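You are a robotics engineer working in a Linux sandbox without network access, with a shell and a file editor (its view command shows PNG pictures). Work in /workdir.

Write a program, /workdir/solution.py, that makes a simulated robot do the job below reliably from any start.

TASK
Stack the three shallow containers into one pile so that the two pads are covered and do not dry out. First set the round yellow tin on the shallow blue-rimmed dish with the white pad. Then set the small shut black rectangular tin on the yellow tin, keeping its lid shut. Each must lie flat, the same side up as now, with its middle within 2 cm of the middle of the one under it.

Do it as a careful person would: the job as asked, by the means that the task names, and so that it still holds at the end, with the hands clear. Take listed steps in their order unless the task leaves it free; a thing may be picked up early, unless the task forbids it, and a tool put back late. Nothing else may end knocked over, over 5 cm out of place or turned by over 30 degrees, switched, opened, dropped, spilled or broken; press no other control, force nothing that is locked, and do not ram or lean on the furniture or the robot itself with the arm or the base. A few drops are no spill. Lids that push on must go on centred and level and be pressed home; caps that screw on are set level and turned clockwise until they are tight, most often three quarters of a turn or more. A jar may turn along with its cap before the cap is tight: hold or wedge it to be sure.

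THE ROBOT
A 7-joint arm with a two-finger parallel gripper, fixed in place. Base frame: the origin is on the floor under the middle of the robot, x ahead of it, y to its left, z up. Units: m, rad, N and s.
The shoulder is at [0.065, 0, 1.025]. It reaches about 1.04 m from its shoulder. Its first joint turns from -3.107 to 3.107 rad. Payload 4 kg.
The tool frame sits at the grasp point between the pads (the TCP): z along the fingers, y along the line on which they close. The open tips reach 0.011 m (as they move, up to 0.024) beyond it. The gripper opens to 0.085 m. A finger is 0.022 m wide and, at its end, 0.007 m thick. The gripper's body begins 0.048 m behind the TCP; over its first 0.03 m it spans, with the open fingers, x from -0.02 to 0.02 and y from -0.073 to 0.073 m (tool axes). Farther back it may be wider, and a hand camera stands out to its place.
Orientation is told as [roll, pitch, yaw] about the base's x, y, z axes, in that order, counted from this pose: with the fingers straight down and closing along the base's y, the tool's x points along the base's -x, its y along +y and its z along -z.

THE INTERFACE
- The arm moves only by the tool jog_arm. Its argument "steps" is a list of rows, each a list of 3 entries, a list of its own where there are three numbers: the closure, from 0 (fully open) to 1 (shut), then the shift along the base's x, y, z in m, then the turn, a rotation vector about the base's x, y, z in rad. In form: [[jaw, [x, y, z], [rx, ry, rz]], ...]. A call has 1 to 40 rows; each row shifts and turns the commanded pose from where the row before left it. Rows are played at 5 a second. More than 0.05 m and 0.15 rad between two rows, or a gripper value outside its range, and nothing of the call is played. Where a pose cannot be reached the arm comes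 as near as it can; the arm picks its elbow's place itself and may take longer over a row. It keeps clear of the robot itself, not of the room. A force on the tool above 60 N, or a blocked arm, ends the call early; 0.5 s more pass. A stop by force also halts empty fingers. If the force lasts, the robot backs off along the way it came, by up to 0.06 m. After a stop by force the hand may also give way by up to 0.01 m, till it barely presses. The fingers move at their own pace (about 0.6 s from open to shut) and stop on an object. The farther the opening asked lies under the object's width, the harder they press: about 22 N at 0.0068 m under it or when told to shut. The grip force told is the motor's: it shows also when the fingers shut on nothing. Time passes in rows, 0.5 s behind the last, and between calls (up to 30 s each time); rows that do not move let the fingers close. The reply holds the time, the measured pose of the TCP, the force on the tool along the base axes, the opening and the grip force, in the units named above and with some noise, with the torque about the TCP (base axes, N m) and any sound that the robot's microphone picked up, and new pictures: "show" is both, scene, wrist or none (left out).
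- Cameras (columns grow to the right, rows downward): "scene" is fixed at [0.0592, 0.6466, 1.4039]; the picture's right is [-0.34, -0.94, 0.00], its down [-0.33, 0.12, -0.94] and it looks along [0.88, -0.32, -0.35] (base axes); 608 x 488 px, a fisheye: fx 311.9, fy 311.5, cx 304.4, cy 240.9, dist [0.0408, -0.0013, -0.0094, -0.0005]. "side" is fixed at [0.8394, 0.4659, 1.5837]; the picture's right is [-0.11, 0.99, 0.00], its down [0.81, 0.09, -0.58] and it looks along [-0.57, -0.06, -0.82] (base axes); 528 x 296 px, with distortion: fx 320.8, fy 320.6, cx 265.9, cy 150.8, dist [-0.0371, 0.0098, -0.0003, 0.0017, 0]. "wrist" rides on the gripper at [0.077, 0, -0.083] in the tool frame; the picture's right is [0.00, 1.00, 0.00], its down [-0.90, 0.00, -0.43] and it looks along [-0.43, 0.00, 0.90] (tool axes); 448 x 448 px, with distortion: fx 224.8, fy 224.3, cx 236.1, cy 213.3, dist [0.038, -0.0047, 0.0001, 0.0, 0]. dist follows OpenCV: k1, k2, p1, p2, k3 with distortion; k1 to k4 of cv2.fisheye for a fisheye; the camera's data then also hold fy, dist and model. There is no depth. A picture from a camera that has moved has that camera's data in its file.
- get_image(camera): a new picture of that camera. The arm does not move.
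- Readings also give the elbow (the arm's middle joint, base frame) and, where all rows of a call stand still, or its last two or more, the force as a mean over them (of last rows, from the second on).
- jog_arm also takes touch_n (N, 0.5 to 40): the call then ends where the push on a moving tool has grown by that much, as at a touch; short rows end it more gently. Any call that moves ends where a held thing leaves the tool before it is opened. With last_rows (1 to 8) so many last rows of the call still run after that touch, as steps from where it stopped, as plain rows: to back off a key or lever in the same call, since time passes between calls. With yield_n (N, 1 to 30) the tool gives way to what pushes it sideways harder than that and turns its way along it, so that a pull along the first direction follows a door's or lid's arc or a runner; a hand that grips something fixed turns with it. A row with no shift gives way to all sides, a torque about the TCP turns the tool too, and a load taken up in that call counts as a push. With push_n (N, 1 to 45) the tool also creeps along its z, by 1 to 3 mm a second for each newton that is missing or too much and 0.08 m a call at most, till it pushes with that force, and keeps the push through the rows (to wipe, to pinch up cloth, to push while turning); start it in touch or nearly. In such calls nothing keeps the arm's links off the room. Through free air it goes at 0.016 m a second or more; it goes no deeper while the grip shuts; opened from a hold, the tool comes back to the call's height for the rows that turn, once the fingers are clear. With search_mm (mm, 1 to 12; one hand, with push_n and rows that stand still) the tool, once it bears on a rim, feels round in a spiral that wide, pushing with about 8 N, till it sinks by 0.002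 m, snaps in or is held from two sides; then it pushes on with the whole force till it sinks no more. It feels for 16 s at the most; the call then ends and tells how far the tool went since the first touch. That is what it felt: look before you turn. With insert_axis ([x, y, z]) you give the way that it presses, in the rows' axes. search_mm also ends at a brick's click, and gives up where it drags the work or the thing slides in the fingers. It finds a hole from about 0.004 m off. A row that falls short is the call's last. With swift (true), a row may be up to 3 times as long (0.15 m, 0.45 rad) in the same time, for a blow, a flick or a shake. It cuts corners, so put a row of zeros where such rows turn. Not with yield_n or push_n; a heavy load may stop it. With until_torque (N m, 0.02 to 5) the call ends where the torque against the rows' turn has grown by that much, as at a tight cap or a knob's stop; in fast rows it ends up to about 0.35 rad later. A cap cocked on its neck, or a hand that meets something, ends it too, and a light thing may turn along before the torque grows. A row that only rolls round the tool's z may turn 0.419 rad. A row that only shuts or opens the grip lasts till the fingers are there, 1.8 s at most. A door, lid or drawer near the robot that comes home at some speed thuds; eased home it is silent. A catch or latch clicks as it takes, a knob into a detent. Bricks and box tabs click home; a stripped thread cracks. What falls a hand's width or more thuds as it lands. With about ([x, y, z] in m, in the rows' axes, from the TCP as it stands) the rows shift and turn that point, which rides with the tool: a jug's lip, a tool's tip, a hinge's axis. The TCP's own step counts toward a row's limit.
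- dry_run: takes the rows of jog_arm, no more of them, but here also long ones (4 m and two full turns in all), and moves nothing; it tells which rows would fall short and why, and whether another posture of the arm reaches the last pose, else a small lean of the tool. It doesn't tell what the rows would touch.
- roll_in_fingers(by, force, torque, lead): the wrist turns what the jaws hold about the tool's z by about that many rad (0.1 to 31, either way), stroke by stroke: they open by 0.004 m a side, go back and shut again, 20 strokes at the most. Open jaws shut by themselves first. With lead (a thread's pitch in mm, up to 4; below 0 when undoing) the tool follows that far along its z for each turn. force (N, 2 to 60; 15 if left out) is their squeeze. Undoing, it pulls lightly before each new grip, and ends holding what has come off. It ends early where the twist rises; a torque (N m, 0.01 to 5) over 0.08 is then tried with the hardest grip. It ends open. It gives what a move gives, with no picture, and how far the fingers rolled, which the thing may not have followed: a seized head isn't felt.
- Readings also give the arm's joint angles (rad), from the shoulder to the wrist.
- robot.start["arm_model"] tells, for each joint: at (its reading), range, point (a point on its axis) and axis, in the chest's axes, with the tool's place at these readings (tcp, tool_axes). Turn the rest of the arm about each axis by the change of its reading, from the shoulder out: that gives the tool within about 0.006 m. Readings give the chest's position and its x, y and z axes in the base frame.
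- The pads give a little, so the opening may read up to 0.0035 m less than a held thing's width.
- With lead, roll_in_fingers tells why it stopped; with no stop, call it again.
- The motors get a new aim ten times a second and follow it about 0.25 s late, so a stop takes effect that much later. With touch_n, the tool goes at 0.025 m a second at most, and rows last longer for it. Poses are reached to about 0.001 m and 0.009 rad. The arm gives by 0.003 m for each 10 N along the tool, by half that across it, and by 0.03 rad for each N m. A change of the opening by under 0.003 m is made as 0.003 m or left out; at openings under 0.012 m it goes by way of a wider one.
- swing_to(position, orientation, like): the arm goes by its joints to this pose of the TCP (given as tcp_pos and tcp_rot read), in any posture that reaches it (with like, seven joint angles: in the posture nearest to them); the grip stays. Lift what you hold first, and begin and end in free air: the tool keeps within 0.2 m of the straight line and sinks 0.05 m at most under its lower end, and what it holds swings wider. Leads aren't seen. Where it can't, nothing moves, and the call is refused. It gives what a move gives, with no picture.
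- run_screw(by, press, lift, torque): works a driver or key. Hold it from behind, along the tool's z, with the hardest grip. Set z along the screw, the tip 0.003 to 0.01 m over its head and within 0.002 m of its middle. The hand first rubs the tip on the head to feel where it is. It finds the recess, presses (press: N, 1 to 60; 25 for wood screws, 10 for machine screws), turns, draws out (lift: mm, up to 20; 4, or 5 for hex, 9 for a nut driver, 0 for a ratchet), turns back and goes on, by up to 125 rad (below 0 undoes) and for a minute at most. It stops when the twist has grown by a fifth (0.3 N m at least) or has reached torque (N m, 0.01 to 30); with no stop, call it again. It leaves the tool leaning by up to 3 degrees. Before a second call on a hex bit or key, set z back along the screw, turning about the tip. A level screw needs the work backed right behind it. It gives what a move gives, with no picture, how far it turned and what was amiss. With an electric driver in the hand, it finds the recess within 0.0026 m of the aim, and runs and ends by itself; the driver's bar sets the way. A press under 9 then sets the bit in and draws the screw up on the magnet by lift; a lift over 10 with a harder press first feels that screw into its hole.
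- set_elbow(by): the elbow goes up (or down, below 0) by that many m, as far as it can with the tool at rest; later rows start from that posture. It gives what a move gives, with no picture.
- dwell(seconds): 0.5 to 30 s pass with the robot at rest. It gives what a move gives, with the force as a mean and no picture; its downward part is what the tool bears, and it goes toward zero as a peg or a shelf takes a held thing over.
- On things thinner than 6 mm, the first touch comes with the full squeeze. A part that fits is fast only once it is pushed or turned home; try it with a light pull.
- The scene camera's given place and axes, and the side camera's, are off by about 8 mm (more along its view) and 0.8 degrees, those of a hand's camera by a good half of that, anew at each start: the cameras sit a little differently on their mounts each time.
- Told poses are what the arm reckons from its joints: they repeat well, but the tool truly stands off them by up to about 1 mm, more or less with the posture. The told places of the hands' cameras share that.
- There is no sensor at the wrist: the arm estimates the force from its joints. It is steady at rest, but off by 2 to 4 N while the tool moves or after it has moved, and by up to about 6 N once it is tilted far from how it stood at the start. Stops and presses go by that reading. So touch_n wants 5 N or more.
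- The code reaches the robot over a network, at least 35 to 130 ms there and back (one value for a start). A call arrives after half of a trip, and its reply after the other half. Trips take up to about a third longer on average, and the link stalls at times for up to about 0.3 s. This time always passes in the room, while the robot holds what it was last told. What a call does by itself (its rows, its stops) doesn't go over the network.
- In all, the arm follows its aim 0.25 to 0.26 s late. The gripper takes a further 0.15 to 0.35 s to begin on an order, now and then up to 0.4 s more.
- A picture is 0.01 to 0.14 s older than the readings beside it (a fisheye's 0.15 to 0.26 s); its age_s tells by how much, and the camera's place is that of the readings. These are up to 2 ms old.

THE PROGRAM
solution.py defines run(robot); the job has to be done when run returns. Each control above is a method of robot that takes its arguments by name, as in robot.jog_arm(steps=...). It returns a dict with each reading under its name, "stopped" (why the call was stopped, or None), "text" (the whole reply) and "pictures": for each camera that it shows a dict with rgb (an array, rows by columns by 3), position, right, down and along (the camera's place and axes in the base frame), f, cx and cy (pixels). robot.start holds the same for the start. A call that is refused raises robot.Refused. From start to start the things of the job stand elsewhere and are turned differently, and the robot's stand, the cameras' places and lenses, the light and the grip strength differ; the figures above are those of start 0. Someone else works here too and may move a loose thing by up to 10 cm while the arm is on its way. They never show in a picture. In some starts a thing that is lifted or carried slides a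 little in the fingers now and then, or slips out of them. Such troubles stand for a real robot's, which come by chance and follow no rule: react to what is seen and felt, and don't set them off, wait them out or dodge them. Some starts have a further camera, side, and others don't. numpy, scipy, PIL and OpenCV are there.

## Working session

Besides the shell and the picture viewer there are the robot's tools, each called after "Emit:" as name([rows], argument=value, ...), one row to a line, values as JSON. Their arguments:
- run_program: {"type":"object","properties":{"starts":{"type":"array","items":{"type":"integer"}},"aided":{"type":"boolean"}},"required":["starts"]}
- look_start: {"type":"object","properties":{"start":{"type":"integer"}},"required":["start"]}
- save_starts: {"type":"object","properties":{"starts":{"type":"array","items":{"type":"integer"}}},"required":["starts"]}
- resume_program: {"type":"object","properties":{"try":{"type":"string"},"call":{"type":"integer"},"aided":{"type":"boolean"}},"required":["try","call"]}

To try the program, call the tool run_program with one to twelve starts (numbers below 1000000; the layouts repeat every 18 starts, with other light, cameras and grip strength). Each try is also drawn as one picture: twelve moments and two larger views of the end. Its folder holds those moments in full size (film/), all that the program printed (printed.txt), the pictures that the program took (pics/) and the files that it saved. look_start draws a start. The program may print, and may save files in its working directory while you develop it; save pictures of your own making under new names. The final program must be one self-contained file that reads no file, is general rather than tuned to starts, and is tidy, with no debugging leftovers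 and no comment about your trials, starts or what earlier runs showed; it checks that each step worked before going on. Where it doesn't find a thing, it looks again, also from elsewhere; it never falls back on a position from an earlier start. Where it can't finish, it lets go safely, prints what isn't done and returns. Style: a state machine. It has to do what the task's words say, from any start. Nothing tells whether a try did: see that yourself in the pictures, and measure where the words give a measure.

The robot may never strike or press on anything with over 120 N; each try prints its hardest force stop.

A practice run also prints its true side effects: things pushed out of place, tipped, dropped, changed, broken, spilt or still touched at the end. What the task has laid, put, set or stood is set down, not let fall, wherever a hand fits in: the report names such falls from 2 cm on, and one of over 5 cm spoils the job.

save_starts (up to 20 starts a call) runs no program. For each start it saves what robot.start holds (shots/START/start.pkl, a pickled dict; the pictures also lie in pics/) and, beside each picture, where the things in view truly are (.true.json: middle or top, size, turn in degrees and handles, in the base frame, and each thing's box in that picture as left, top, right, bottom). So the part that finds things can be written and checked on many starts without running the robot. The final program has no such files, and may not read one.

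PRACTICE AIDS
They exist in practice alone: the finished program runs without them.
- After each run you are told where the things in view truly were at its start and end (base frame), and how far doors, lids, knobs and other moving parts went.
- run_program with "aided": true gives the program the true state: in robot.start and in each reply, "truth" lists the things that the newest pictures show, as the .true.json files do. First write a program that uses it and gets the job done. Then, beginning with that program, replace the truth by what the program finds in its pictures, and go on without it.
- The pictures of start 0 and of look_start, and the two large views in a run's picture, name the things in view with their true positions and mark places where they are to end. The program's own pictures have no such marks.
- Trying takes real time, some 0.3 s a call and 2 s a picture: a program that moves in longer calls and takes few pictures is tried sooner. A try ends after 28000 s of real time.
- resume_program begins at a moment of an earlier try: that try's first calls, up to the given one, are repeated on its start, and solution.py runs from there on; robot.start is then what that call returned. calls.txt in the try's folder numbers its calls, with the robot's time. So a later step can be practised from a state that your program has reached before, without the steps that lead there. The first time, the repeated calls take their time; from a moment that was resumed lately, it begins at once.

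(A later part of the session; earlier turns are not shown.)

```bash
cd /workdir && cat src/d_plan.py && head -60 runs/009_start22/trace.txt
```

```text
# ---------------------------------------------------------------- planning

class Bench:
    """The bench's height, and a map of where its top has been seen to be bare."""

    CELL = 0.005
    XS = np.arange(-0.5, 1.1, CELL)
    YS = np.arange(-0.8, 1.1, CELL)

    def __init__(self):
        self.height = USUAL_BENCH_HEIGHT
        self.bare = np.full((len(self.XS), len(self.YS)), np.nan, np.float32)

    def grid(self):
        return level_grid(self.XS, self.YS, self.height)

    def note(self, view, things):
        """Take in a picture; the things of the job, as (shape, pose), do not count as clutter."""
        pixels = view.project(self.grid())
        rgb = sample(view.rgb, pixels)
        bare = (rgb.min(axis=2) > 0.75 * rgb.max(axis=2)) & (rgb.min(axis=2) > 0.4)
        bare |= sample(view.unhidden(things, 0.005), pixels) < 0.5
        seen = sample(view.clear, pixels) > 0.99
        self.bare[seen] = np.where(np.isnan(self.bare), bare, 0.6 * self.bare + 0.4 * bare)[seen]

    def room(self):
        """For each cell, how far it is from clutter and from the bench's edge (negative within those)."""
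        bare = ndimage.median_filter(np.nan_to_num(self.bare) > 0.45, 3)
        return (ndimage.distance_transform_edt(bare) - ndimage.distance_transform_edt(~bare)) * self.CELL

    def read(self, cells, points):
        """A map's values at these points."""
        index = (np.asarray(points)[..., :2] - [self.XS[0], self.YS[0]]) / self.CELL
        return ndimage.map_coordinates(cells, np.moveaxis(index, -1, 0), order=1, mode="nearest")

    def clear_spot(self, near, margin, keep_off, reach):
        """The nearest point with this much bare bench round it, away from each (point, distance)."""
        grid = self.grid()
        lack = np.maximum(margin - self.room(), 0)
        lack += np.maximum(np.linalg.norm(grid[..., :2] - SHOULDER[:2], axis=2) - reach, 0)
        for point, distance in keep_off:
            lack += np.maximum(distance - np.linalg.norm(grid[..., :2] - point[:2], axis=2), 0)
        cost = np.linalg.norm(grid[..., :2] - near[:2], axis=2) + 20 * lack
        return grid[np.unravel_index(np.argmin(cost), cost.shape)]


def viewing_sides(point):
    """How far back from a point the camera goes: short of it and beyond it, the easier for the arm first."""
    return (0.08, -0.07) if apart(point, SHOULDER) > 0.63 else (-0.07, 0.08)


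@dataclass
class Grasp:
    tcp: np.ndarray
    heading: float
    lean: float
    width: float            # of the thing between the pads
    opening: float          # on the way down


def tcp_for(point, heading, lean, opening):
    """Where the TCP is with the fingertips round this point and their lowest corners level with it."""
    tips = point + FINGER_WIDTH / 2 * math.sin(lean) * UP
    return tips - tip_reach(opening) * tool_axes(heading, lean)[:, 2]


def grips(shape, pose):
    """Yield the (heading, width, shift along the heading, drawback) of each way to take a thing."""
    ahead, axes = bearing(pose), pose_axes(pose)
    if shape.is_round:
        options = [(ahead + turn, shape.width, 0.0) for turn in np.linspace(-1.6, 1.6, 17)]
    else:
        options = [(math.atan2(axis[1], axis[0]) + side * math.pi / 2, width, shift)
                   for axis, width in zip(axes.T, (shape.length, shape.width))
                   for side in (-1, 1) for shift in (0.0, -0.006, 0.006)]
    for heading, width, shift in options:
        turn = wrap(heading - ahead)
        slanted_walls = abs(way(heading + math.pi / 2) @ axes[:, 2])
        on_lid_lip = width < shape.length      # the lid juts out on a long side, where a pad may drag it open
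        if abs(turn) < 1.9:
            yield ahead + turn, width, shift, 0.1 * abs(turn) + 60 * abs(shift) + 8 * slanted_walls + 1.2 * on_lid_lip


def plan_grasp(shape, pose, goal, others, bench):
    """The best grasp, as low on the thing as it goes, whose fingers clear the others; or None."""
    lean_at_goal = least_lean(lambda lean: tcp_for(goal + 0.02 * UP, bearing(goal), lean, 0.04), bearing(goal))
    if lean_at_goal is None:
        raise Unfinished(f"the place for the {shape.name} is out of reach")
    bottom = max(pose[2] - half_height(shape, pose), bench.height)
    room = bench.room()
    best, least = None, math.inf
    for (heading, width, shift, cost), gap in itertools.product(grips(shape, pose), (0.008, 0.004)):
        middle = pose[:3] + shift * way(heading)
        across = width / 2 + np.linspace(0.002, gap + FINGER_THICKNESS + 0.002, 4)
        along = np.linspace(-0.5, 0.5, 5) * FINGER_WIDTH
        fingers = np.array([middle + a * way(heading) + b * way(heading + math.pi / 2)
                            for a in along for b in np.concatenate([across, -across])])
        neighbours = [(distance_from(s, p, fingers).min(), p[2] + half_height(s, p)) for s, p in others]
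        floor = max([bottom] + [top for distance, top in neighbours if distance < 0.001])
        free = min([1.0] + [distance for distance, top in neighbours if top > floor + 0.003])
        middle[2] = floor + 0.0007
        lean = least_lean(lambda lean: tcp_for(middle, heading, lean, width), heading, lean_at_goal)
        if lean is None or floor > pose[2] - 0.002:
            continue
        cost += (2 * lean + 100 * (0.008 - gap) + 40 * max(0.008 - free, 0) + 100 * (floor - bottom)
                 + np.mean(bench.read(room, fingers) < 0))
        if cost < least:
            best = Grasp(tcp_for(middle, heading, lean, width), heading, lean, width, width + 2 * gap)
            least = cost
    return best


def plan_nudge(shape, pose, others, bench):
    """Where shut fingers start and end a short push that gives a thing more room; or None."""
    room = bench.room()
    middle = np.append(pose[:2], bench.height + 0.002)
    options = []
    for angle in np.arange(24) * math.tau / 24:
        stroke = middle + np.outer(np.linspace(-shape.length / 2 - 0.022, 0.005, 8), way(angle))
        goal = middle + 0.035 * way(angle)
        if all(distance_from(s, p, stroke).min() > 0.013 for s, p in others) and bench.read(room, stroke).min() > 0:
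            gap = min(distance_from(s, p, goal) for s, p in others)
            options.append((gap + 2 * min(bench.read(room, [goal])[0], 0.03) - 0.3 * apart(goal, SHOULDER), stroke))
    return max(options, key=lambda option: option[0])[1][[0, -1]] if options else None


def step_inward(point, bench):
    """A short level shift that takes a thing away from the bench's edge or from clutter."""
    shifts = np.array([size * way(a) for size in (0.0, 0.015, 0.03) for a in np.arange(16) * math.tau / 16])
    gain = np.minimum(bench.read(bench.room(), point + shifts), 0.04) - 0.4 * np.linalg.norm(shifts, axis=1)
    return shifts[np.argmax(gain)]


def plan_path(start, goal, short, others, bench, reach):
    """Points of a smooth level path that keeps over bare bench and ends `short` before the goal."""
    along = np.linspace(0, 1, 41)[:, None]
    blend = [(1 - along) ** 3, 3 * along * (1 - along) ** 2, 3 * along ** 2 * (1 - along), along ** 3]
    goal = np.array([goal[0], goal[1], start[2]])
    paths = []
    for arrival in bearing(goal) + np.linspace(-2.1, 2.1, 15):
        end = goal - short * way(arrival)
        for departure, share in itertools.product(np.arange(16) * math.tau / 16, (0.2, 0.5)):
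            arm = share * apart(start, end)
            corners = (start, start + arm * way(departure), end - arm * way(arrival), end)
            curve = sum(weight * corner for weight, corner in zip(blend, corners))
            paths.append(np.vstack([curve, (end + goal) / 2]))
    paths = np.array(paths)
    room = bench.read(bench.room(), paths)
    for shape, pose in others:
        room = np.minimum(room, distance_from(shape, pose, paths))
    too_far = np.maximum(np.linalg.norm(paths[..., :2] - SHOULDER[:2], axis=2) - reach, 0)
    toll = 1 + 12 * (np.maximum(0.055 - room, 0) / 0.055) ** 2 + 3000 * too_far
    lengths = np.linalg.norm(np.diff(paths, axis=1), axis=2)
    path = paths[np.argmin((lengths * toll[:, 1:]).sum(axis=1)), :-1]
    travelled = np.concatenate([[0], np.cumsum(np.linalg.norm(np.diff(path, axis=0), axis=1))])
    stops = np.linspace(0, travelled[-1], math.ceil(travelled[-1] / 0.022) + 2)[1:]
    return np.column_stack([np.interp(stops, travelled, path[:, k]) for k in range(3)])


      0.0 tcp [0.0106 0.3767 1.0761] h 180 l 0 w 0.0852 gf 0.1 F [0.0, 0.0, 0.0] q [1.7, 0.2, -0.0, 1.6, 0.0, 1.4, 1.4]  
== 0.0 do_survey load=None base=None
      4.4 tcp [0.1726 0.4020 1.1314] h 75 l 25 w 0.0852 gf 0.0 F [1.0, 0.9, -1.4] q [1.4, -0.1, 0.1, 1.7, -0.0, 1.0, 0.0]  
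   view 0
     cand blue-rimmed dish [0.4393 0.4212 0.8649 0 0 0] v1.00 s0.90
     cand yellow tin [0.3036 0.6898 0.8637 0 0 0] v1.00 s1.00
     cand black tin [0.1129 0.5824 0.8555 0 0 133] v1.00 s0.42 [0.1536 0.3040 0.8614 0 0 110] v1.00 s0.41
      7.2 tcp [0.3591 0.2937 1.1324] h 45 l 25 w 0.0852 gf 0.0 F [1.6, 1.5, -1.9] q [1.2, -0.1, 0.4, 1.7, 0.1, 1.0, -0.0]  
   view 1
     cand blue-rimmed dish [0.4432 0.4189 0.8682 0 0 0] v1.00 s1.00
     cand yellow tin [0.3087 0.6875 0.8646 0 0 0] v1.00 s0.58
     cand black tin [0.6414 0.2029 0.8559 0 0 69] v1.00 s1.00
     10.9 tcp [0.6430 0.2035 0.9655] h 20 l 6 w 0.0852 gf 0.1 F [0.4, -1.1, -0.9] q [0.6, 0.8, 0.6, 1.1, -0.4, 1.3, 0.3]  
   view 2
     cand black tin [0.6431 0.2043 0.8552 0 0 69] v1.00 s0.93
   spot black tin True [0.6431 0.2043 0.8552 0 0 69] truth [0.646, 0.204, 0.854] tilt 0 yaw 69.0
     13.5 tcp [0.4442 0.4208 0.9792] h 48 l 6 w 0.0852 gf 0.2 F [2.1, 0.2, -1.0] q [1.1, 0.6, 0.5, 1.3, -0.3, 1.2, 0.2]  
   view 3
     cand blue-rimmed dish [0.4453 0.4226 0.8597 0 0 0] v1.00 s1.00
   spot blue-rimmed dish True [0.4453 0.4226 0.8597 0 0 0] truth [0.447, 0.424, 0.856] tilt 0 yaw -91.0
     15.9 tcp [0.2664 0.5815 0.9556] h 71 l 25 w 0.0852 gf 0.1 F [2.4, 0.8, 0.0] q [1.4, 0.5, 0.3, 1.6, -0.3, 0.6, 0.3]  
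   view 4
     cand yellow tin [0.3065 0.6969 0.8566 0 0 0] v1.00 s1.00
   spot yellow tin True [0.3065 0.6969 0.8566 0 0 0] truth [0.307, 0.699, 0.856] tilt 0 yaw 172.0
== 15.9 do_feel_bench load=None base=None
     18.1 tcp [0.2798 0.5997 0.8991] h 70 l 0 w 0.0 gf 19.1 F [3.2, 2.3, 0.9] q [1.3, 0.9, 0.2, 0.9, -0.1, 1.3, 0.1]  
   view 5
     cand blue-rimmed dish 
   spot blue-rimmed dish False [0.4453 0.4226 0.8597 0 0 0] truth [0.447, 0.424, 0.856] tilt 0 yaw -91.0
     cand yellow tin 
   spot yellow tin False [0.3065 0.6969 0.8566 0 0 0] truth [0.335, 0.754, 0.856] tilt 0 yaw 168.0
     cand black tin 
   spot black tin False [0.6431 0.2043 0.8552 0 0 69] truth [0.646, 0.204, 0.854] tilt 0 yaw 69.0
     21.8 tcp [0.2805 0.5997 0.8746] h 70 l 0 w 0.0 gf 19.4 F [0.9, -0.4, 2.4] q [1.3, 0.9, 0.1, 0.9, -0.1, 1.3, 0.1] stopped in row 16: the force on the tool changed b 
     22.6 tcp [0.2803 0.5997 0.8799] h 70 l 0 w 0.0 gf 19.4 F [1.8, 0.1, -0.5] q [1.3, 0.9, 0.1, 0.9, -0.1, 1.3, 0.1]  
     24.4 tcp [0.2802 0.5997 0.8746] h 70 l 0 w 0.0 gf 18.8 F [1.2, -1.7, 1.6] q [1.3, 0.9, 0.1, 0.9, -0.1, 1.3, 0.1] stopped in row 6: the force on the tool changed by 
     25.4 tcp [0.2805 0.6000 0.9048] h 70 l 0 w 0.0 gf 19.3 F [0.9, -0.3, -1.6] q [1.3, 0.9, 0.1, 0.9, -0.1, 1.3, 0.1]  
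   felt 0.8510 expected 0.8509
     29.5 tcp [0.6445 0.2047 0.9652] h 19 l 6 w 0.0848 gf 0.0 F [0.4, 1.3, -0.5] q [0.5, 0.7, 0.4, 1.1, -0.3, 1.3, 0.2]  
   view 6
     cand black tin [0.6431 0.2040 0.8558 0 0 69] v1.00 s0.88
   spot black tin True [0.6431 0.2040 0.8558 0 0 69] truth [0.646, 0.204, 0.854] tilt 0 yaw 69.0
     32.1 tcp [0.4452 0.4248 0.9697] h 48 l 6 w 0.0848 gf 0.0 F [3.1, -0.7, -0.9] q [1.0, 0.6, 0.2, 1.3, -0.2, 1.2, 0.1]  
   view 7
     cand blue-rimmed dish [0.4454 0.4227 0.8594 0 0 0] v1.00 s1.00
   spot blue-rimmed dish True [0.4454 0.4227 0.8594 0 0 0] truth [0.447, 0.424, 0.856] tilt 0 yaw -91.0
     34.6 tcp [0.2694 0.5883 0.9484] h 71 l 25 w 0.0848 gf 0.0 F [4.1, -0.6, 0.6] q [1.3, 0.5, 0.1, 1.5, -0.1, 0.6, 0.1]  
   view 8
     cand yellow tin [0.3473 0.7771 0.8576 0 0 0] v0.54 s1.00
   spot yellow tin True [0.3473 0.7771 0.8576 0 0 0] truth [0.348, 0.781, 0.856] tilt 0 yaw 168.0
     37.5 tcp [0.3897 0.7087 0.9436] h 121 l 43 w 0.0848 gf 0.0 F [1.2, 0.5, -0.1] q [0.7, 1.2, -0.5, 0.6, -0.2, 1.2, 1.3]  
   view 9
     cand yellow tin [0.3505 0.7799 0.8576 0 0 0] v1.00 s1.00
   spot yellow tin True [0.3505 0.7799 0.8576 0 0 0] truth [0.348, 0.781, 0.856] tilt 0 yaw 168.0
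== 37.5 do_calibrate load=None base=None
     39.2 tcp [0.3982 0.7161 0.9433] h 127 l 43 w 0.0848 gf 0.1 F [1.0, -0.1, 1.9] q [0.8, 1.3, -0.5, 0.1, -0.2, 1.5, 1.3]  
   view 10
     42.3 tcp [0.3740 0.8463 0.9245] h 70 l 43 w 0.0848 gf 0.1 F [4.0, -1.0, -1.6] q [1.2, 1.1, 0.1, 0.6, -0.1, 0.7, 0.1]  
   view 11
     45.7 tcp [0.2734 0.7624 0.9430] h 13 l 43 w 0.0848 gf 0.1 F [1.5, 4.7, -1.8] q [1.6, 1.3, 0.7, 0.2, 0.0, 1.4, -1.3]  
```

```bash
cd /workdir && cat src/e_job.py
```

```text
# ---------------------------------------------------------------- the job

class State(Enum):
    SURVEY = auto()         # find the three things
    FEEL_BENCH = auto()     # touch a bare spot to learn the bench's height
    CALIBRATE = auto()      # learn how the camera sits on the hand
    ASSESS = auto()         # see how the things lie and choose the next move
    APPROACH = auto()       # bring the open fingers over the thing to be moved
    NUDGE = auto()          # push it a little aside if they have no room
    GRASP = auto()
    LIFT = auto()
    CARRY = auto()          # bring it over the thing that it is to lie on
    PARK = auto()           # or else to a bare spot of the bench
    SET_DOWN = auto()
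    RECOVER = auto()        # get clear after a step has failed
    FEEL_LID = auto()       # touch the pile's top: is all flat and the lid shut?
    VERIFY = auto()         # measure the finished pile
    DONE = auto()


class Job:
    def __init__(self, robot):
        self.robot = robot
        self.arm = Arm(robot)
        self.bench = Bench()
        self.mount = np.zeros(6)
        self.calibrated = False
        self.poses = {}             # where each thing was last seen
        self.doubtful = set()       # things to look at again before their poses are relied on
        self.load = None            # the thing being moved
        self.base = None            # the thing it is to lie on; None for the bench
        self.grasp = None
        self.in_hand = None         # while it is held: its middle in the tool's axes
        self.as_taken = None        # and its pose when the jaws closed

    def run(self):
        state, visits = State.SURVEY, Counter()
        try:
            while state is not State.DONE:
                visits[state] += 1
                if visits[state] > MAX_VISITS:
                    raise Unfinished("too many attempts have failed")
                try:
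                    state = getattr(self, "do_" + state.name.lower())()
                except (Trouble, self.robot.Refused) as trouble:
                    print(f"{state.name}: {trouble}")
                    state = State.RECOVER
        except Unfinished as reason:
            self.give_up(reason)

    # ---- what is known

    def others(self, shape):
        return [(s, p) for s, p in self.poses.items() if s is not shape]

    def earlier(self, shape):
        """The things that come before this one in the pile, on which it may lie."""
        return [(s, p) for s, p in self.others(shape) if THINGS.index(s) < THINGS.index(shape)]

    def covers(self, shape):
        """The things that come after this one, which may hide part of it."""
        return [(s, p) for s, p in self.others(shape) if THINGS.index(s) > THINGS.index(shape)]

    def top_of(self, shape):
        """The height of a thing's top, or of the bench for None."""
        return self.poses[shape][2] + shape.height / 2 if shape else self.bench.height

    def floor_under(self, shape, pose):
        """The height of whatever is under a thing's middle."""
        tops = [self.top_of(s) for s, p in self.earlier(shape) if distance_from(s, p, pose) < 0]
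        return max(tops, default=self.bench.height)

    def rests_flat(self, shape, pose):
        """Whether a flat pose is on its floor and clear of any higher rim that it could lean on."""
        floor = self.floor_under(shape, pose)
        outline = placed(hull_points(shape) if shape.is_round else perimeter(shape)[0], pose)
        return abs(pose[2] - shape.height / 2 - floor) < 0.003 and all(
            distance_from(s, p, outline).min() > 0.004 for s, p in self.earlier(shape) if self.top_of(s) > floor + 0.003)

    def lies_on(self, shape, base):
        pose = self.poses[shape]
        gap = pose[2] - half_height(shape, pose) - self.top_of(base)
        return apart(pose, self.poses[base]) < CENTRED and abs(gap) < 0.006

    # ---- looking

    def travel(self, tcp, heading, lean, **options):
        """Take the empty hand to a pose, high over the things between, and picture what it sees."""
        arm = self.arm
        safe = self.bench.height + TRAVEL_HEIGHT
        waypoints = [(np.append(tcp[:2], max(tcp[2], safe)), heading, lean)]
        if arm.tcp[2] < safe - 0.005:
            waypoints.insert(0, (np.append(arm.tcp[:2], safe), arm.heading, arm.lean))
        if tcp[2] < safe:
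            waypoints.append((tcp, heading, lean))
        arm.follow(waypoints, show="wrist", **options)
        return arm.view(self.mount)

    def look_at(self, point, back, turn=0.0, height=0.2):
        """A picture from above a point and this far back from it, as slanted views have less glare."""
        heading = bearing(point) + turn
        eye = point[:3] + height * UP - min(back, apart(point, SHOULDER) - NEAREST_EYE) * way(heading)

        def tcp_at(lean):
            return eye - tool_axes(heading, lean) @ CAMERA_IN_TOOL

        lean = least_lean(tcp_at, heading, CAMERA_LEAN if back > 0 else 0.1) or MAX_LEAN
        self.arm.opening = FULL_OPENING
        return self.travel(tcp_at(lean), heading, lean, tolerance=math.inf)

    def overviews(self):
        """Yield (view, middle of the view) from place after place over the bench."""
        rounds = (((75, 45, 15, -15, 100), 0.62, 0.39, 0.17), ((90, 60, 30, 0), 0.70, 0.30, 0.08),
                  ((10, 35, 60, 85), 0.52, 0.27, 0.10))
        for bearings, distance, height, back in rounds:
            for angle in np.radians(bearings):
                point = np.append(SHOULDER[:2], self.bench.height) + distance * way(angle)
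                yield self.look_at(point, back, 0.0, height), point

    def sightings(self, view, shape, centre, radius, z_slack, covers=()):
        """What looks like this shape, lying flat within a radius of a point, the best first."""
        found = [fit([view], shape, guess, [0.02, 0.02, z_slack, 0, 0, 0.3], covers)
                 for guess in guesses(view, shape, centre, radius, view.unhidden(covers), 3)]
        return sorted((s for s in found if s.visible > 0.2), key=lambda s: -s.score)

    def glimpses(self, view, shape, point):
        """Possible places of a thing in a picture taken from far off."""
        centre = np.append(point[:2], self.bench.height + shape.height / 2)
        return [s for s in self.sightings(view, shape, centre, 0.42, 0.006)
                if s.score > 0.5 and s.visible > 0.5 and 0.35 < apart(s.pose, SHOULDER) < 1.0]

    def note(self, shape, pose):
        self.poses[shape] = pose
        self.doubtful.discard(shape)

    def spot(self, view, shape, radius=0.13):
        """Look for a thing lying flat round its last place; note its pose if it is there."""
        covers = self.covers(shape)
        found = self.sightings(view, shape, self.poses[shape], radius, 0.015, covers)
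        if self.calibrated:
            floors = [self.bench.height] + [self.top_of(s) for s, _ in self.earlier(shape)]
            poses = [view.slid_to(s.pose, floor + shape.height / 2) for s in found for floor in floors]
            found = [fit([view], shape, pose, [0.02, 0.02, 0, 0, 0, 0.3], covers)
                     for pose in poses if self.rests_flat(shape, pose)]
        found = [s for s in found if s.support > 0.7 and s.visible > 0.2]
        if found:
            self.note(shape, max(found, key=lambda s: s.score).pose)
        return bool(found)

    def measure(self, views, shape):
        """Look for a thing that may be leaning, in several views at once; note its pose if it is there."""
        covers = self.covers(shape)
        poses = [pose for view in views
                 for rough in self.sightings(view, shape, self.poses[shape], 0.08, 0.015, covers)[:1]
                 for pose in leanings(view, shape, rough.pose, self.floor_under(shape, rough.pose))]
        found = [fit(views, shape, pose, [0.02, 0.02, 0.01, 0.3, 0.3, 0.3], covers) for pose in poses]
        found = [s for s in found if s.support > 0.6 and s.visible > 0.3]
        if found:
            self.note(shape, max(found, key=lambda s: s.score).pose)
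            self.doubtful |= {s for s, _ in self.earlier(shape)}
        return bool(found)

    def confirm(self, view, shape):
        """Whether a thing still lies as it did; if so, its place is refined."""
        pose = self.poses[shape]
        sighting = fit([view], shape, pose, [0.02, 0.02, 0, 0, 0, 0.1], self.covers(shape))
        unmoved = sighting.support > 0.6 and apart(sighting.pose, pose) < 0.006
        if unmoved:
            self.poses[shape] = sighting.pose
        return unmoved

    def inspect(self, shape):
        """Look closely at a thing and its neighbours, from other sides if need be; True if it is there."""
        for back in viewing_sides(self.poses[shape]):
            views = []
            for turn in (0.0, 0.9, -0.9):
                aim = self.poses[shape]
                view = self.look_at(aim, back, turn)
                views.append(view)
                seen = [s for s in THINGS[::-1] if s in self.poses and apart(self.poses[s], aim) < 0.1
                        and self.spot(view, s, 0.13 if s is shape else 0.03)]
                self.bench.note(view, self.poses.items())
                if shape in seen and apart(self.poses[shape], aim) < 0.06:
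                    return True
            if self.calibrated and self.measure(views, shape):
                return True
        return False

    def locate(self, shape):
        """Find a thing where it was last seen, or else anywhere on the bench."""
        if shape in self.poses and self.inspect(shape):
            return
        self.poses.pop(shape, None)
        for overview, point in self.overviews():
            for glimpse in self.glimpses(overview, shape, point):
                self.poses[shape] = glimpse.pose
                if self.inspect(shape):
                    return
                del self.poses[shape]
            self.bench.note(overview, self.poses.items())
        raise Unfinished(f"the {shape.name} was not found")

    def hover(self, shape, tcp, heading, lean, opening):
        """Bring the hand to a pose over a thing, and make sure that the thing has kept its place."""
        pose = self.poses[shape]
        self.arm.opening = opening
        if not self.confirm(self.travel(tcp, heading, lean), shape):
            self.locate(shape)
            if apart(self.poses[shape], pose) > 0.004:
                raise Trouble(f"the {shape.name} has been moved")
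            self.arm.opening = opening
            self.travel(tcp, heading, lean)

    def feel_height(self, point, depth):
        """Lower the shut fingers to at most this depth under a point; the height that they touch twice."""
        arm = self.arm
        lowest = tcp_for(point - depth * UP, arm.heading, arm.lean, 0.0)
        last = math.inf
        for _ in range(5):
            if not arm.feel_to(lowest):
                break
            height = point[2] - depth + arm.tcp[2] - lowest[2]
            if abs(height - last) < 0.0012:
                arm.rise(0.03)
                return (height + last) / 2
            last = height
            arm.rise(0.005)
        raise Trouble("nothing firm was felt under the fingers")

    # ---- holding

    def held_pose(self):
        arm = self.arm
        attitude = turned(self.as_taken, arm.heading - self.grasp.heading)[3:]
        return np.append(arm.tcp + arm.axes @ self.in_hand, attitude)

    def held_point(self):
        return self.held_pose()[:3]

    def reach(self):
        """How far from the shoulder the held thing can be taken at the hand's present lean."""
        wrist = self.arm.tcp - WRIST_TO_TCP * self.arm.axes[:, 2]
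        level = math.sqrt(FULL_SPAN ** 2 - (wrist[2] - SHOULDER[2]) ** 2)
        return level + apart(wrist, self.held_point()) - 0.01

    def take_along(self, points, heading, pace=0.025):
        """Move the held thing's middle through these points, turning it level to a heading; then look."""
        arm, lean = self.arm, self.grasp.lean
        waypoints = []
        for point, facing in zip(points, np.linspace(arm.heading, heading, len(points) + 1)[1:]):
            tcp = point - tool_axes(facing, lean) @ self.in_hand
            for _ in range(20):
                if span(tcp, facing, lean) < FULL_SPAN:
                    break
                facing += 0.2 * (bearing(point) - facing)
                tcp = point - tool_axes(facing, lean) @ self.in_hand
            waypoints.append((tcp, facing, lean))
        arm.follow(waypoints, pace, show="wrist")
        if not arm.holding:
            raise Trouble(f"the {self.load.name} has slipped out")
        view = arm.view(self.mount)
        self.see_in_hand(view)
        return view

    def see_in_hand(self, view):
        """Correct where the held thing sits between the fingers, as it may have slid."""
        sighting = fit([view], self.load, self.held_pose(), [0.004, 0.004, 0.004, 0, 0, 0])
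        if sighting.support > 0.8 and sighting.visible > 0.35:
            self.in_hand = (sighting.pose[:3] - self.arm.tcp) @ self.arm.axes
        self.poses[self.load] = self.held_pose()

    def carry_height(self):
        """Of the held thing's middle: just clear of everything that is to lie under it."""
        pile = sum(s.height for s, _ in self.earlier(self.load))
        return self.bench.height + pile + CLEARANCE + half_height(self.load, self.as_taken)

    def lose_hold(self):
        """Note that the held thing has left the hand and lies about under it."""
        pose = self.held_pose()
        pose[2:5] = self.floor_under(self.load, pose) + self.load.height / 2, 0.0, 0.0
        self.poses[self.load], self.in_hand = pose, None
        self.doubtful |= {self.load} | {s for s, p in self.earlier(self.load) if apart(p, pose) < 0.1}

    def let_go(self):
        self.lose_hold()
        self.arm.set_jaws(self.grasp.opening)
        self.arm.rise(0.04)

    # ---- the states

    def do_survey(self):
        scores = dict.fromkeys(THINGS, 0.0)
        for count, (view, point) in enumerate(self.overviews(), 1):
            for shape in THINGS:
                for glimpse in self.glimpses(view, shape, point):
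                    if glimpse.score > scores[shape]:
                        scores[shape], self.poses[shape] = glimpse.score, glimpse.pose
            self.bench.note(view, self.poses.items())
            if min(scores.values()) > (0.8 if count < 3 else 0.5):
                break
        for shape in (BLACK, DISH, YELLOW):
            self.locate(shape)
        self.bench.height = self.poses[YELLOW][2] - YELLOW.height / 2
        return State.FEEL_BENCH

    def do_feel_bench(self):
        spot = self.bench.clear_spot(self.poses[YELLOW], 0.04, [(p, 0.1) for p in self.poses.values()], 0.66)
        self.arm.opening = 0.0
        view = self.travel(tcp_for(spot + 0.025 * UP, bearing(spot), 0.0, 0.0), bearing(spot), 0.0)
        for shape in THINGS:
            self.spot(view, shape)
        self.check_vacant(spot)
        height = self.feel_height(spot, 0.025)
        for shape in (BLACK, DISH, YELLOW):
            self.locate(shape)
        self.check_vacant(spot)
        self.bench.height = height
        return State.CALIBRATE

    def check_vacant(self, spot):
        for shape, pose in self.poses.items():
            if distance_from(shape, pose, spot) < 0.025:
                raise Trouble(f"the {shape.name} has come to lie where the bench was to be felt")

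    def do_calibrate(self):
        pose = self.poses[YELLOW].copy()
        pose[2] = self.bench.height + YELLOW.height / 2
        easy, other = viewing_sides(pose)
        views = [self.look_at(pose, easy, 1.0), self.look_at(pose, other, 0.0, 0.18), self.look_at(pose, easy, -1.0)]
        mount, agreement = fit_mount(views, YELLOW, pose)
        if agreement < 0.6 or np.abs(mount[:3]).max() > 0.025:
            raise Trouble("the views of the yellow tin do not agree")
        self.mount, self.calibrated = mount, True
        for shape, pose in self.poses.items():
            pose[2] = self.bench.height + shape.height / 2
        self.doubtful.update(THINGS)
        return State.ASSESS

    def do_assess(self):
        for shape in THINGS[::-1]:
            if shape in self.doubtful:
                self.locate(shape)
        if not self.lies_on(YELLOW, DISH):
            black = self.poses[BLACK]
            on_top = black[2] > self.bench.height + BLACK.height * 0.8 and any(
                distance_from(s, p, black) < BLACK.length / 2 for s, p in self.earlier(BLACK))
            self.load, self.base = (BLACK, None) if on_top else (YELLOW, DISH)
        elif not self.lies_on(BLACK, YELLOW):
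            self.load, self.base = BLACK, YELLOW
        else:
            return State.FEEL_LID
        return State.APPROACH

    def plan_grasp(self):
        shape = self.load
        return plan_grasp(shape, self.poses[shape], self.poses[self.base or shape][:3], self.others(shape), self.bench)

    def do_approach(self):
        grasp = self.plan_grasp()
        if grasp is None:
            return State.NUDGE
        height = max(grasp.tcp[2], self.bench.height + 0.022) + 0.032
        self.hover(self.load, np.append(grasp.tcp[:2], height), grasp.heading, grasp.lean, grasp.opening)
        self.grasp = self.plan_grasp() or grasp
        return State.GRASP

    def do_nudge(self):
        arm, shape = self.arm, self.load
        stroke = plan_nudge(shape, self.poses[shape], self.others(shape), self.bench)
        if stroke is None:
            raise Unfinished(f"there is no room for the fingers round the {shape.name}")
        heading = bearing(self.poses[shape])
        farthest = max(stroke, key=lambda point: apart(point, SHOULDER))
        lean = least_lean(lambda lean: tcp_for(farthest + 0.04 * UP, heading, lean, 0.0), heading)
        if lean is None:
            raise Unfinished(f"the {shape.name} is out of reach")
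        start, end = (tcp_for(point, heading, lean, 0.0) for point in stroke)
        self.hover(shape, start + 0.04 * UP, heading, lean, 0.0)
        self.doubtful.update(THINGS)
        if arm.feel_to(start, 0.004) or arm.feel_to(end, 0.004):
            raise Trouble(f"the fingers have met something firm beside the {shape.name}")
        arm.rise(0.03)
        return State.ASSESS

    def do_grasp(self):
        arm, grasp, shape = self.arm, self.grasp, self.load
        self.doubtful.add(shape)
        arm.opening = grasp.opening
        arm.follow([(np.append(grasp.tcp[:2], arm.tcp[2]), grasp.heading, grasp.lean)])
        arm.feel_to(grasp.tcp, 0.004)
        if arm.tcp[2] > grasp.tcp[2] + 0.003 or abs(arm.width - grasp.opening) > 0.003:
            raise Trouble(f"a finger has met something beside the {shape.name}")
        arm.set_jaws(grasp.width - SQUEEZE)
        if not arm.holding or abs(arm.width - grasp.width) > 0.006:
            raise Trouble(f"the jaws did not close on the {shape.name}")
        self.as_taken = self.poses[shape]
        self.in_hand = (self.as_taken[:3] - arm.tcp) @ arm.axes * [1, 0, 1]
        return State.LIFT

    def do_lift(self):
        start = self.held_point()
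        crowded = any(distance_from(s, p, start) < 0.05 for s, p in self.others(self.load))
        shift = np.zeros(3) if crowded else step_inward(start, self.bench)
        end = np.append((start + shift)[:2], max(self.carry_height(), start[2] + 0.006))
        points = [start + 0.003 * UP, start + 0.7 * shift + 0.006 * UP, end]
        self.take_along(points, self.arm.heading, 0.012)
        return State.CARRY if self.base else State.PARK

    def do_carry(self):
        base = self.base
        for _ in range(8):
            goal = np.append(self.poses[base][:2], self.carry_height())
            here = np.append(self.held_point()[:2], goal[2])
            if apart(here, goal) > GATE + 0.025:
                others = [(s, p) for s, p in self.others(self.load) if apart(p, goal) > 0.03]
                path = plan_path(here, goal, GATE, others, self.bench, self.reach())
                arrival = math.atan2(goal[1] - path[-1, 1], goal[0] - path[-1, 0])
                view = self.take_along(path, bearing(goal) + np.clip(wrap(arrival - bearing(goal)), -0.9, 0.9))
            elif apart(goal, SHOULDER) > self.reach():
                break
            else:
                view = self.take_along([goal], self.arm.heading)
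            if not self.spot_pile(view) and not self.look_round():
                break
            if apart(self.held_point(), self.poses[base]) < 0.003:
                return State.SET_DOWN
        print(f"CARRY: the {base.name} has to be looked at with a free hand")
        self.doubtful.add(base)
        return State.PARK

    def spot_pile(self, view):
        """Whether the pile that the held thing is to go on is seen, and in order."""
        seen = self.spot(view, DISH)
        return seen if self.base is DISH else self.spot(view, YELLOW) and self.lies_on(YELLOW, DISH)

    def look_round(self):
        """Turn the hand on the spot, with what it holds, till the pile is seen."""
        here = self.held_point()
        return any(self.spot_pile(self.take_along([here], bearing(here) + turn)) for turn in (0.0, 1.9, -1.9))

    def do_park(self):
        here = np.append(self.held_point()[:2], self.carry_height())
        others = self.others(self.load)
        keep_off = [(p, 0.19 if s in self.doubtful else 0.11) for s, p in others]
        spot = self.bench.clear_spot(here, 0.055, keep_off, self.reach() - 0.02)
        self.take_along(plan_path(here, spot, 0.0, others, self.bench, self.reach()), bearing(spot))
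        self.base = None
        return State.SET_DOWN

    def do_set_down(self):
        arm, shape = self.arm, self.load
        floor = self.top_of(self.base)
        landing = arm.tcp[2] - (self.held_point()[2] - half_height(shape, self.as_taken) - floor)
        fingers_down = tcp_for(floor * UP, arm.heading, arm.lean, self.grasp.width)[2]
        lowest = np.append(arm.tcp[:2], min(landing, fingers_down) - 0.008)
        for _ in range(3):
            touched = arm.feel_to(lowest)
            if not arm.holding:
                raise Trouble(f"the {shape.name} has slipped out")
            if not touched:
                raise Trouble(f"nothing was felt under the {shape.name}")
            if arm.tcp[2] < landing + 0.004:
                break
        self.let_go()
        return State.ASSESS

    def do_recover(self):
        arm = self.arm
        if self.in_hand is not None:
            if arm.holding:
                self.doubtful |= {self.base} - {None}
                arm.rise(max(self.carry_height() - self.held_point()[2], 0.0))
                return State.PARK
            self.lose_hold()
        elif self.grasp and 0 < arm.opening < self.grasp.width:
            arm.set_jaws(self.grasp.opening)
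        if arm.tcp[2] < self.bench.height + 0.06:
            arm.rise(0.03)
        return State.ASSESS if self.calibrated else State.SURVEY

    def do_feel_lid(self):
        heading = bearing(self.poses[BLACK])
        top = np.append(self.poses[BLACK][:2], self.bench.height + sum(s.height for s in THINGS))
        lean = least_lean(lambda lean: tcp_for(top + 0.012 * way(heading), heading, lean, 0.0), heading)
        if lean is None:
            return State.VERIFY
        if lean > 0:
            top += FINGER_WIDTH / 2 * way(heading)      # leaning fingers touch with their near edge
        self.hover(YELLOW, tcp_for(top + 0.03 * UP, heading, lean, 0.0), heading, lean, 0.0)
        self.doubtful.update(THINGS)
        if abs(self.feel_height(top, 0.008) - top[2]) > 0.0025:
            raise Trouble("the pile is not as high as it is when flat and shut")
        return State.VERIFY

    def do_verify(self):
        pile = self.poses[YELLOW]
        views = [self.look_at(pile, viewing_sides(pile)[0], turn) for turn in (0.7, -0.7)]
        self.doubtful.update(THINGS)
        for shape in THINGS[::-1]:
            sighting = fit(views, shape, self.poses[shape], [0.02, 0.02, 0.003, 0, 0, 0.3], self.covers(shape))
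            if sighting.support < 0.55:
                raise Trouble(f"the {shape.name} is not seen lying flat in the pile")
            self.poses[shape] = sighting.pose
        offsets = {shape: apart(self.poses[shape], self.poses[base]) for base, shape in zip(THINGS, THINGS[1:])}
        if max(offsets.values()) > CENTRED + 0.004:
            raise Trouble("the pile is not centred")
        print("Done: " + ", ".join(f"{s.name} {offset * 1000:.0f} mm off centre" for s, offset in offsets.items()))
        return State.DONE

    def give_up(self, reason):
        """Set down what is held, lift the hand clear and tell what is left undone."""
        arm = self.arm
        try:
            if self.in_hand is not None:
                if arm.holding:
                    arm.feel_to(arm.tcp - (self.held_point()[2] - self.bench.height) * UP)
                self.let_go()
            arm.rise(max(self.bench.height + TRAVEL_HEIGHT - arm.tcp[2], 0.0))
        except self.robot.Refused as refusal:
            print(f"The hand could not be lifted clear: {refusal}")
        print(f"Stopped: {reason}.")
        for base, shape in zip(THINGS, THINGS[1:]):
            if not (shape in self.poses and base in self.poses and self.lies_on(shape, base)):
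                print(f"Not done: the {shape.name} does not lie on the {base.name}.")


def run(robot):
    Job(robot).run()
```

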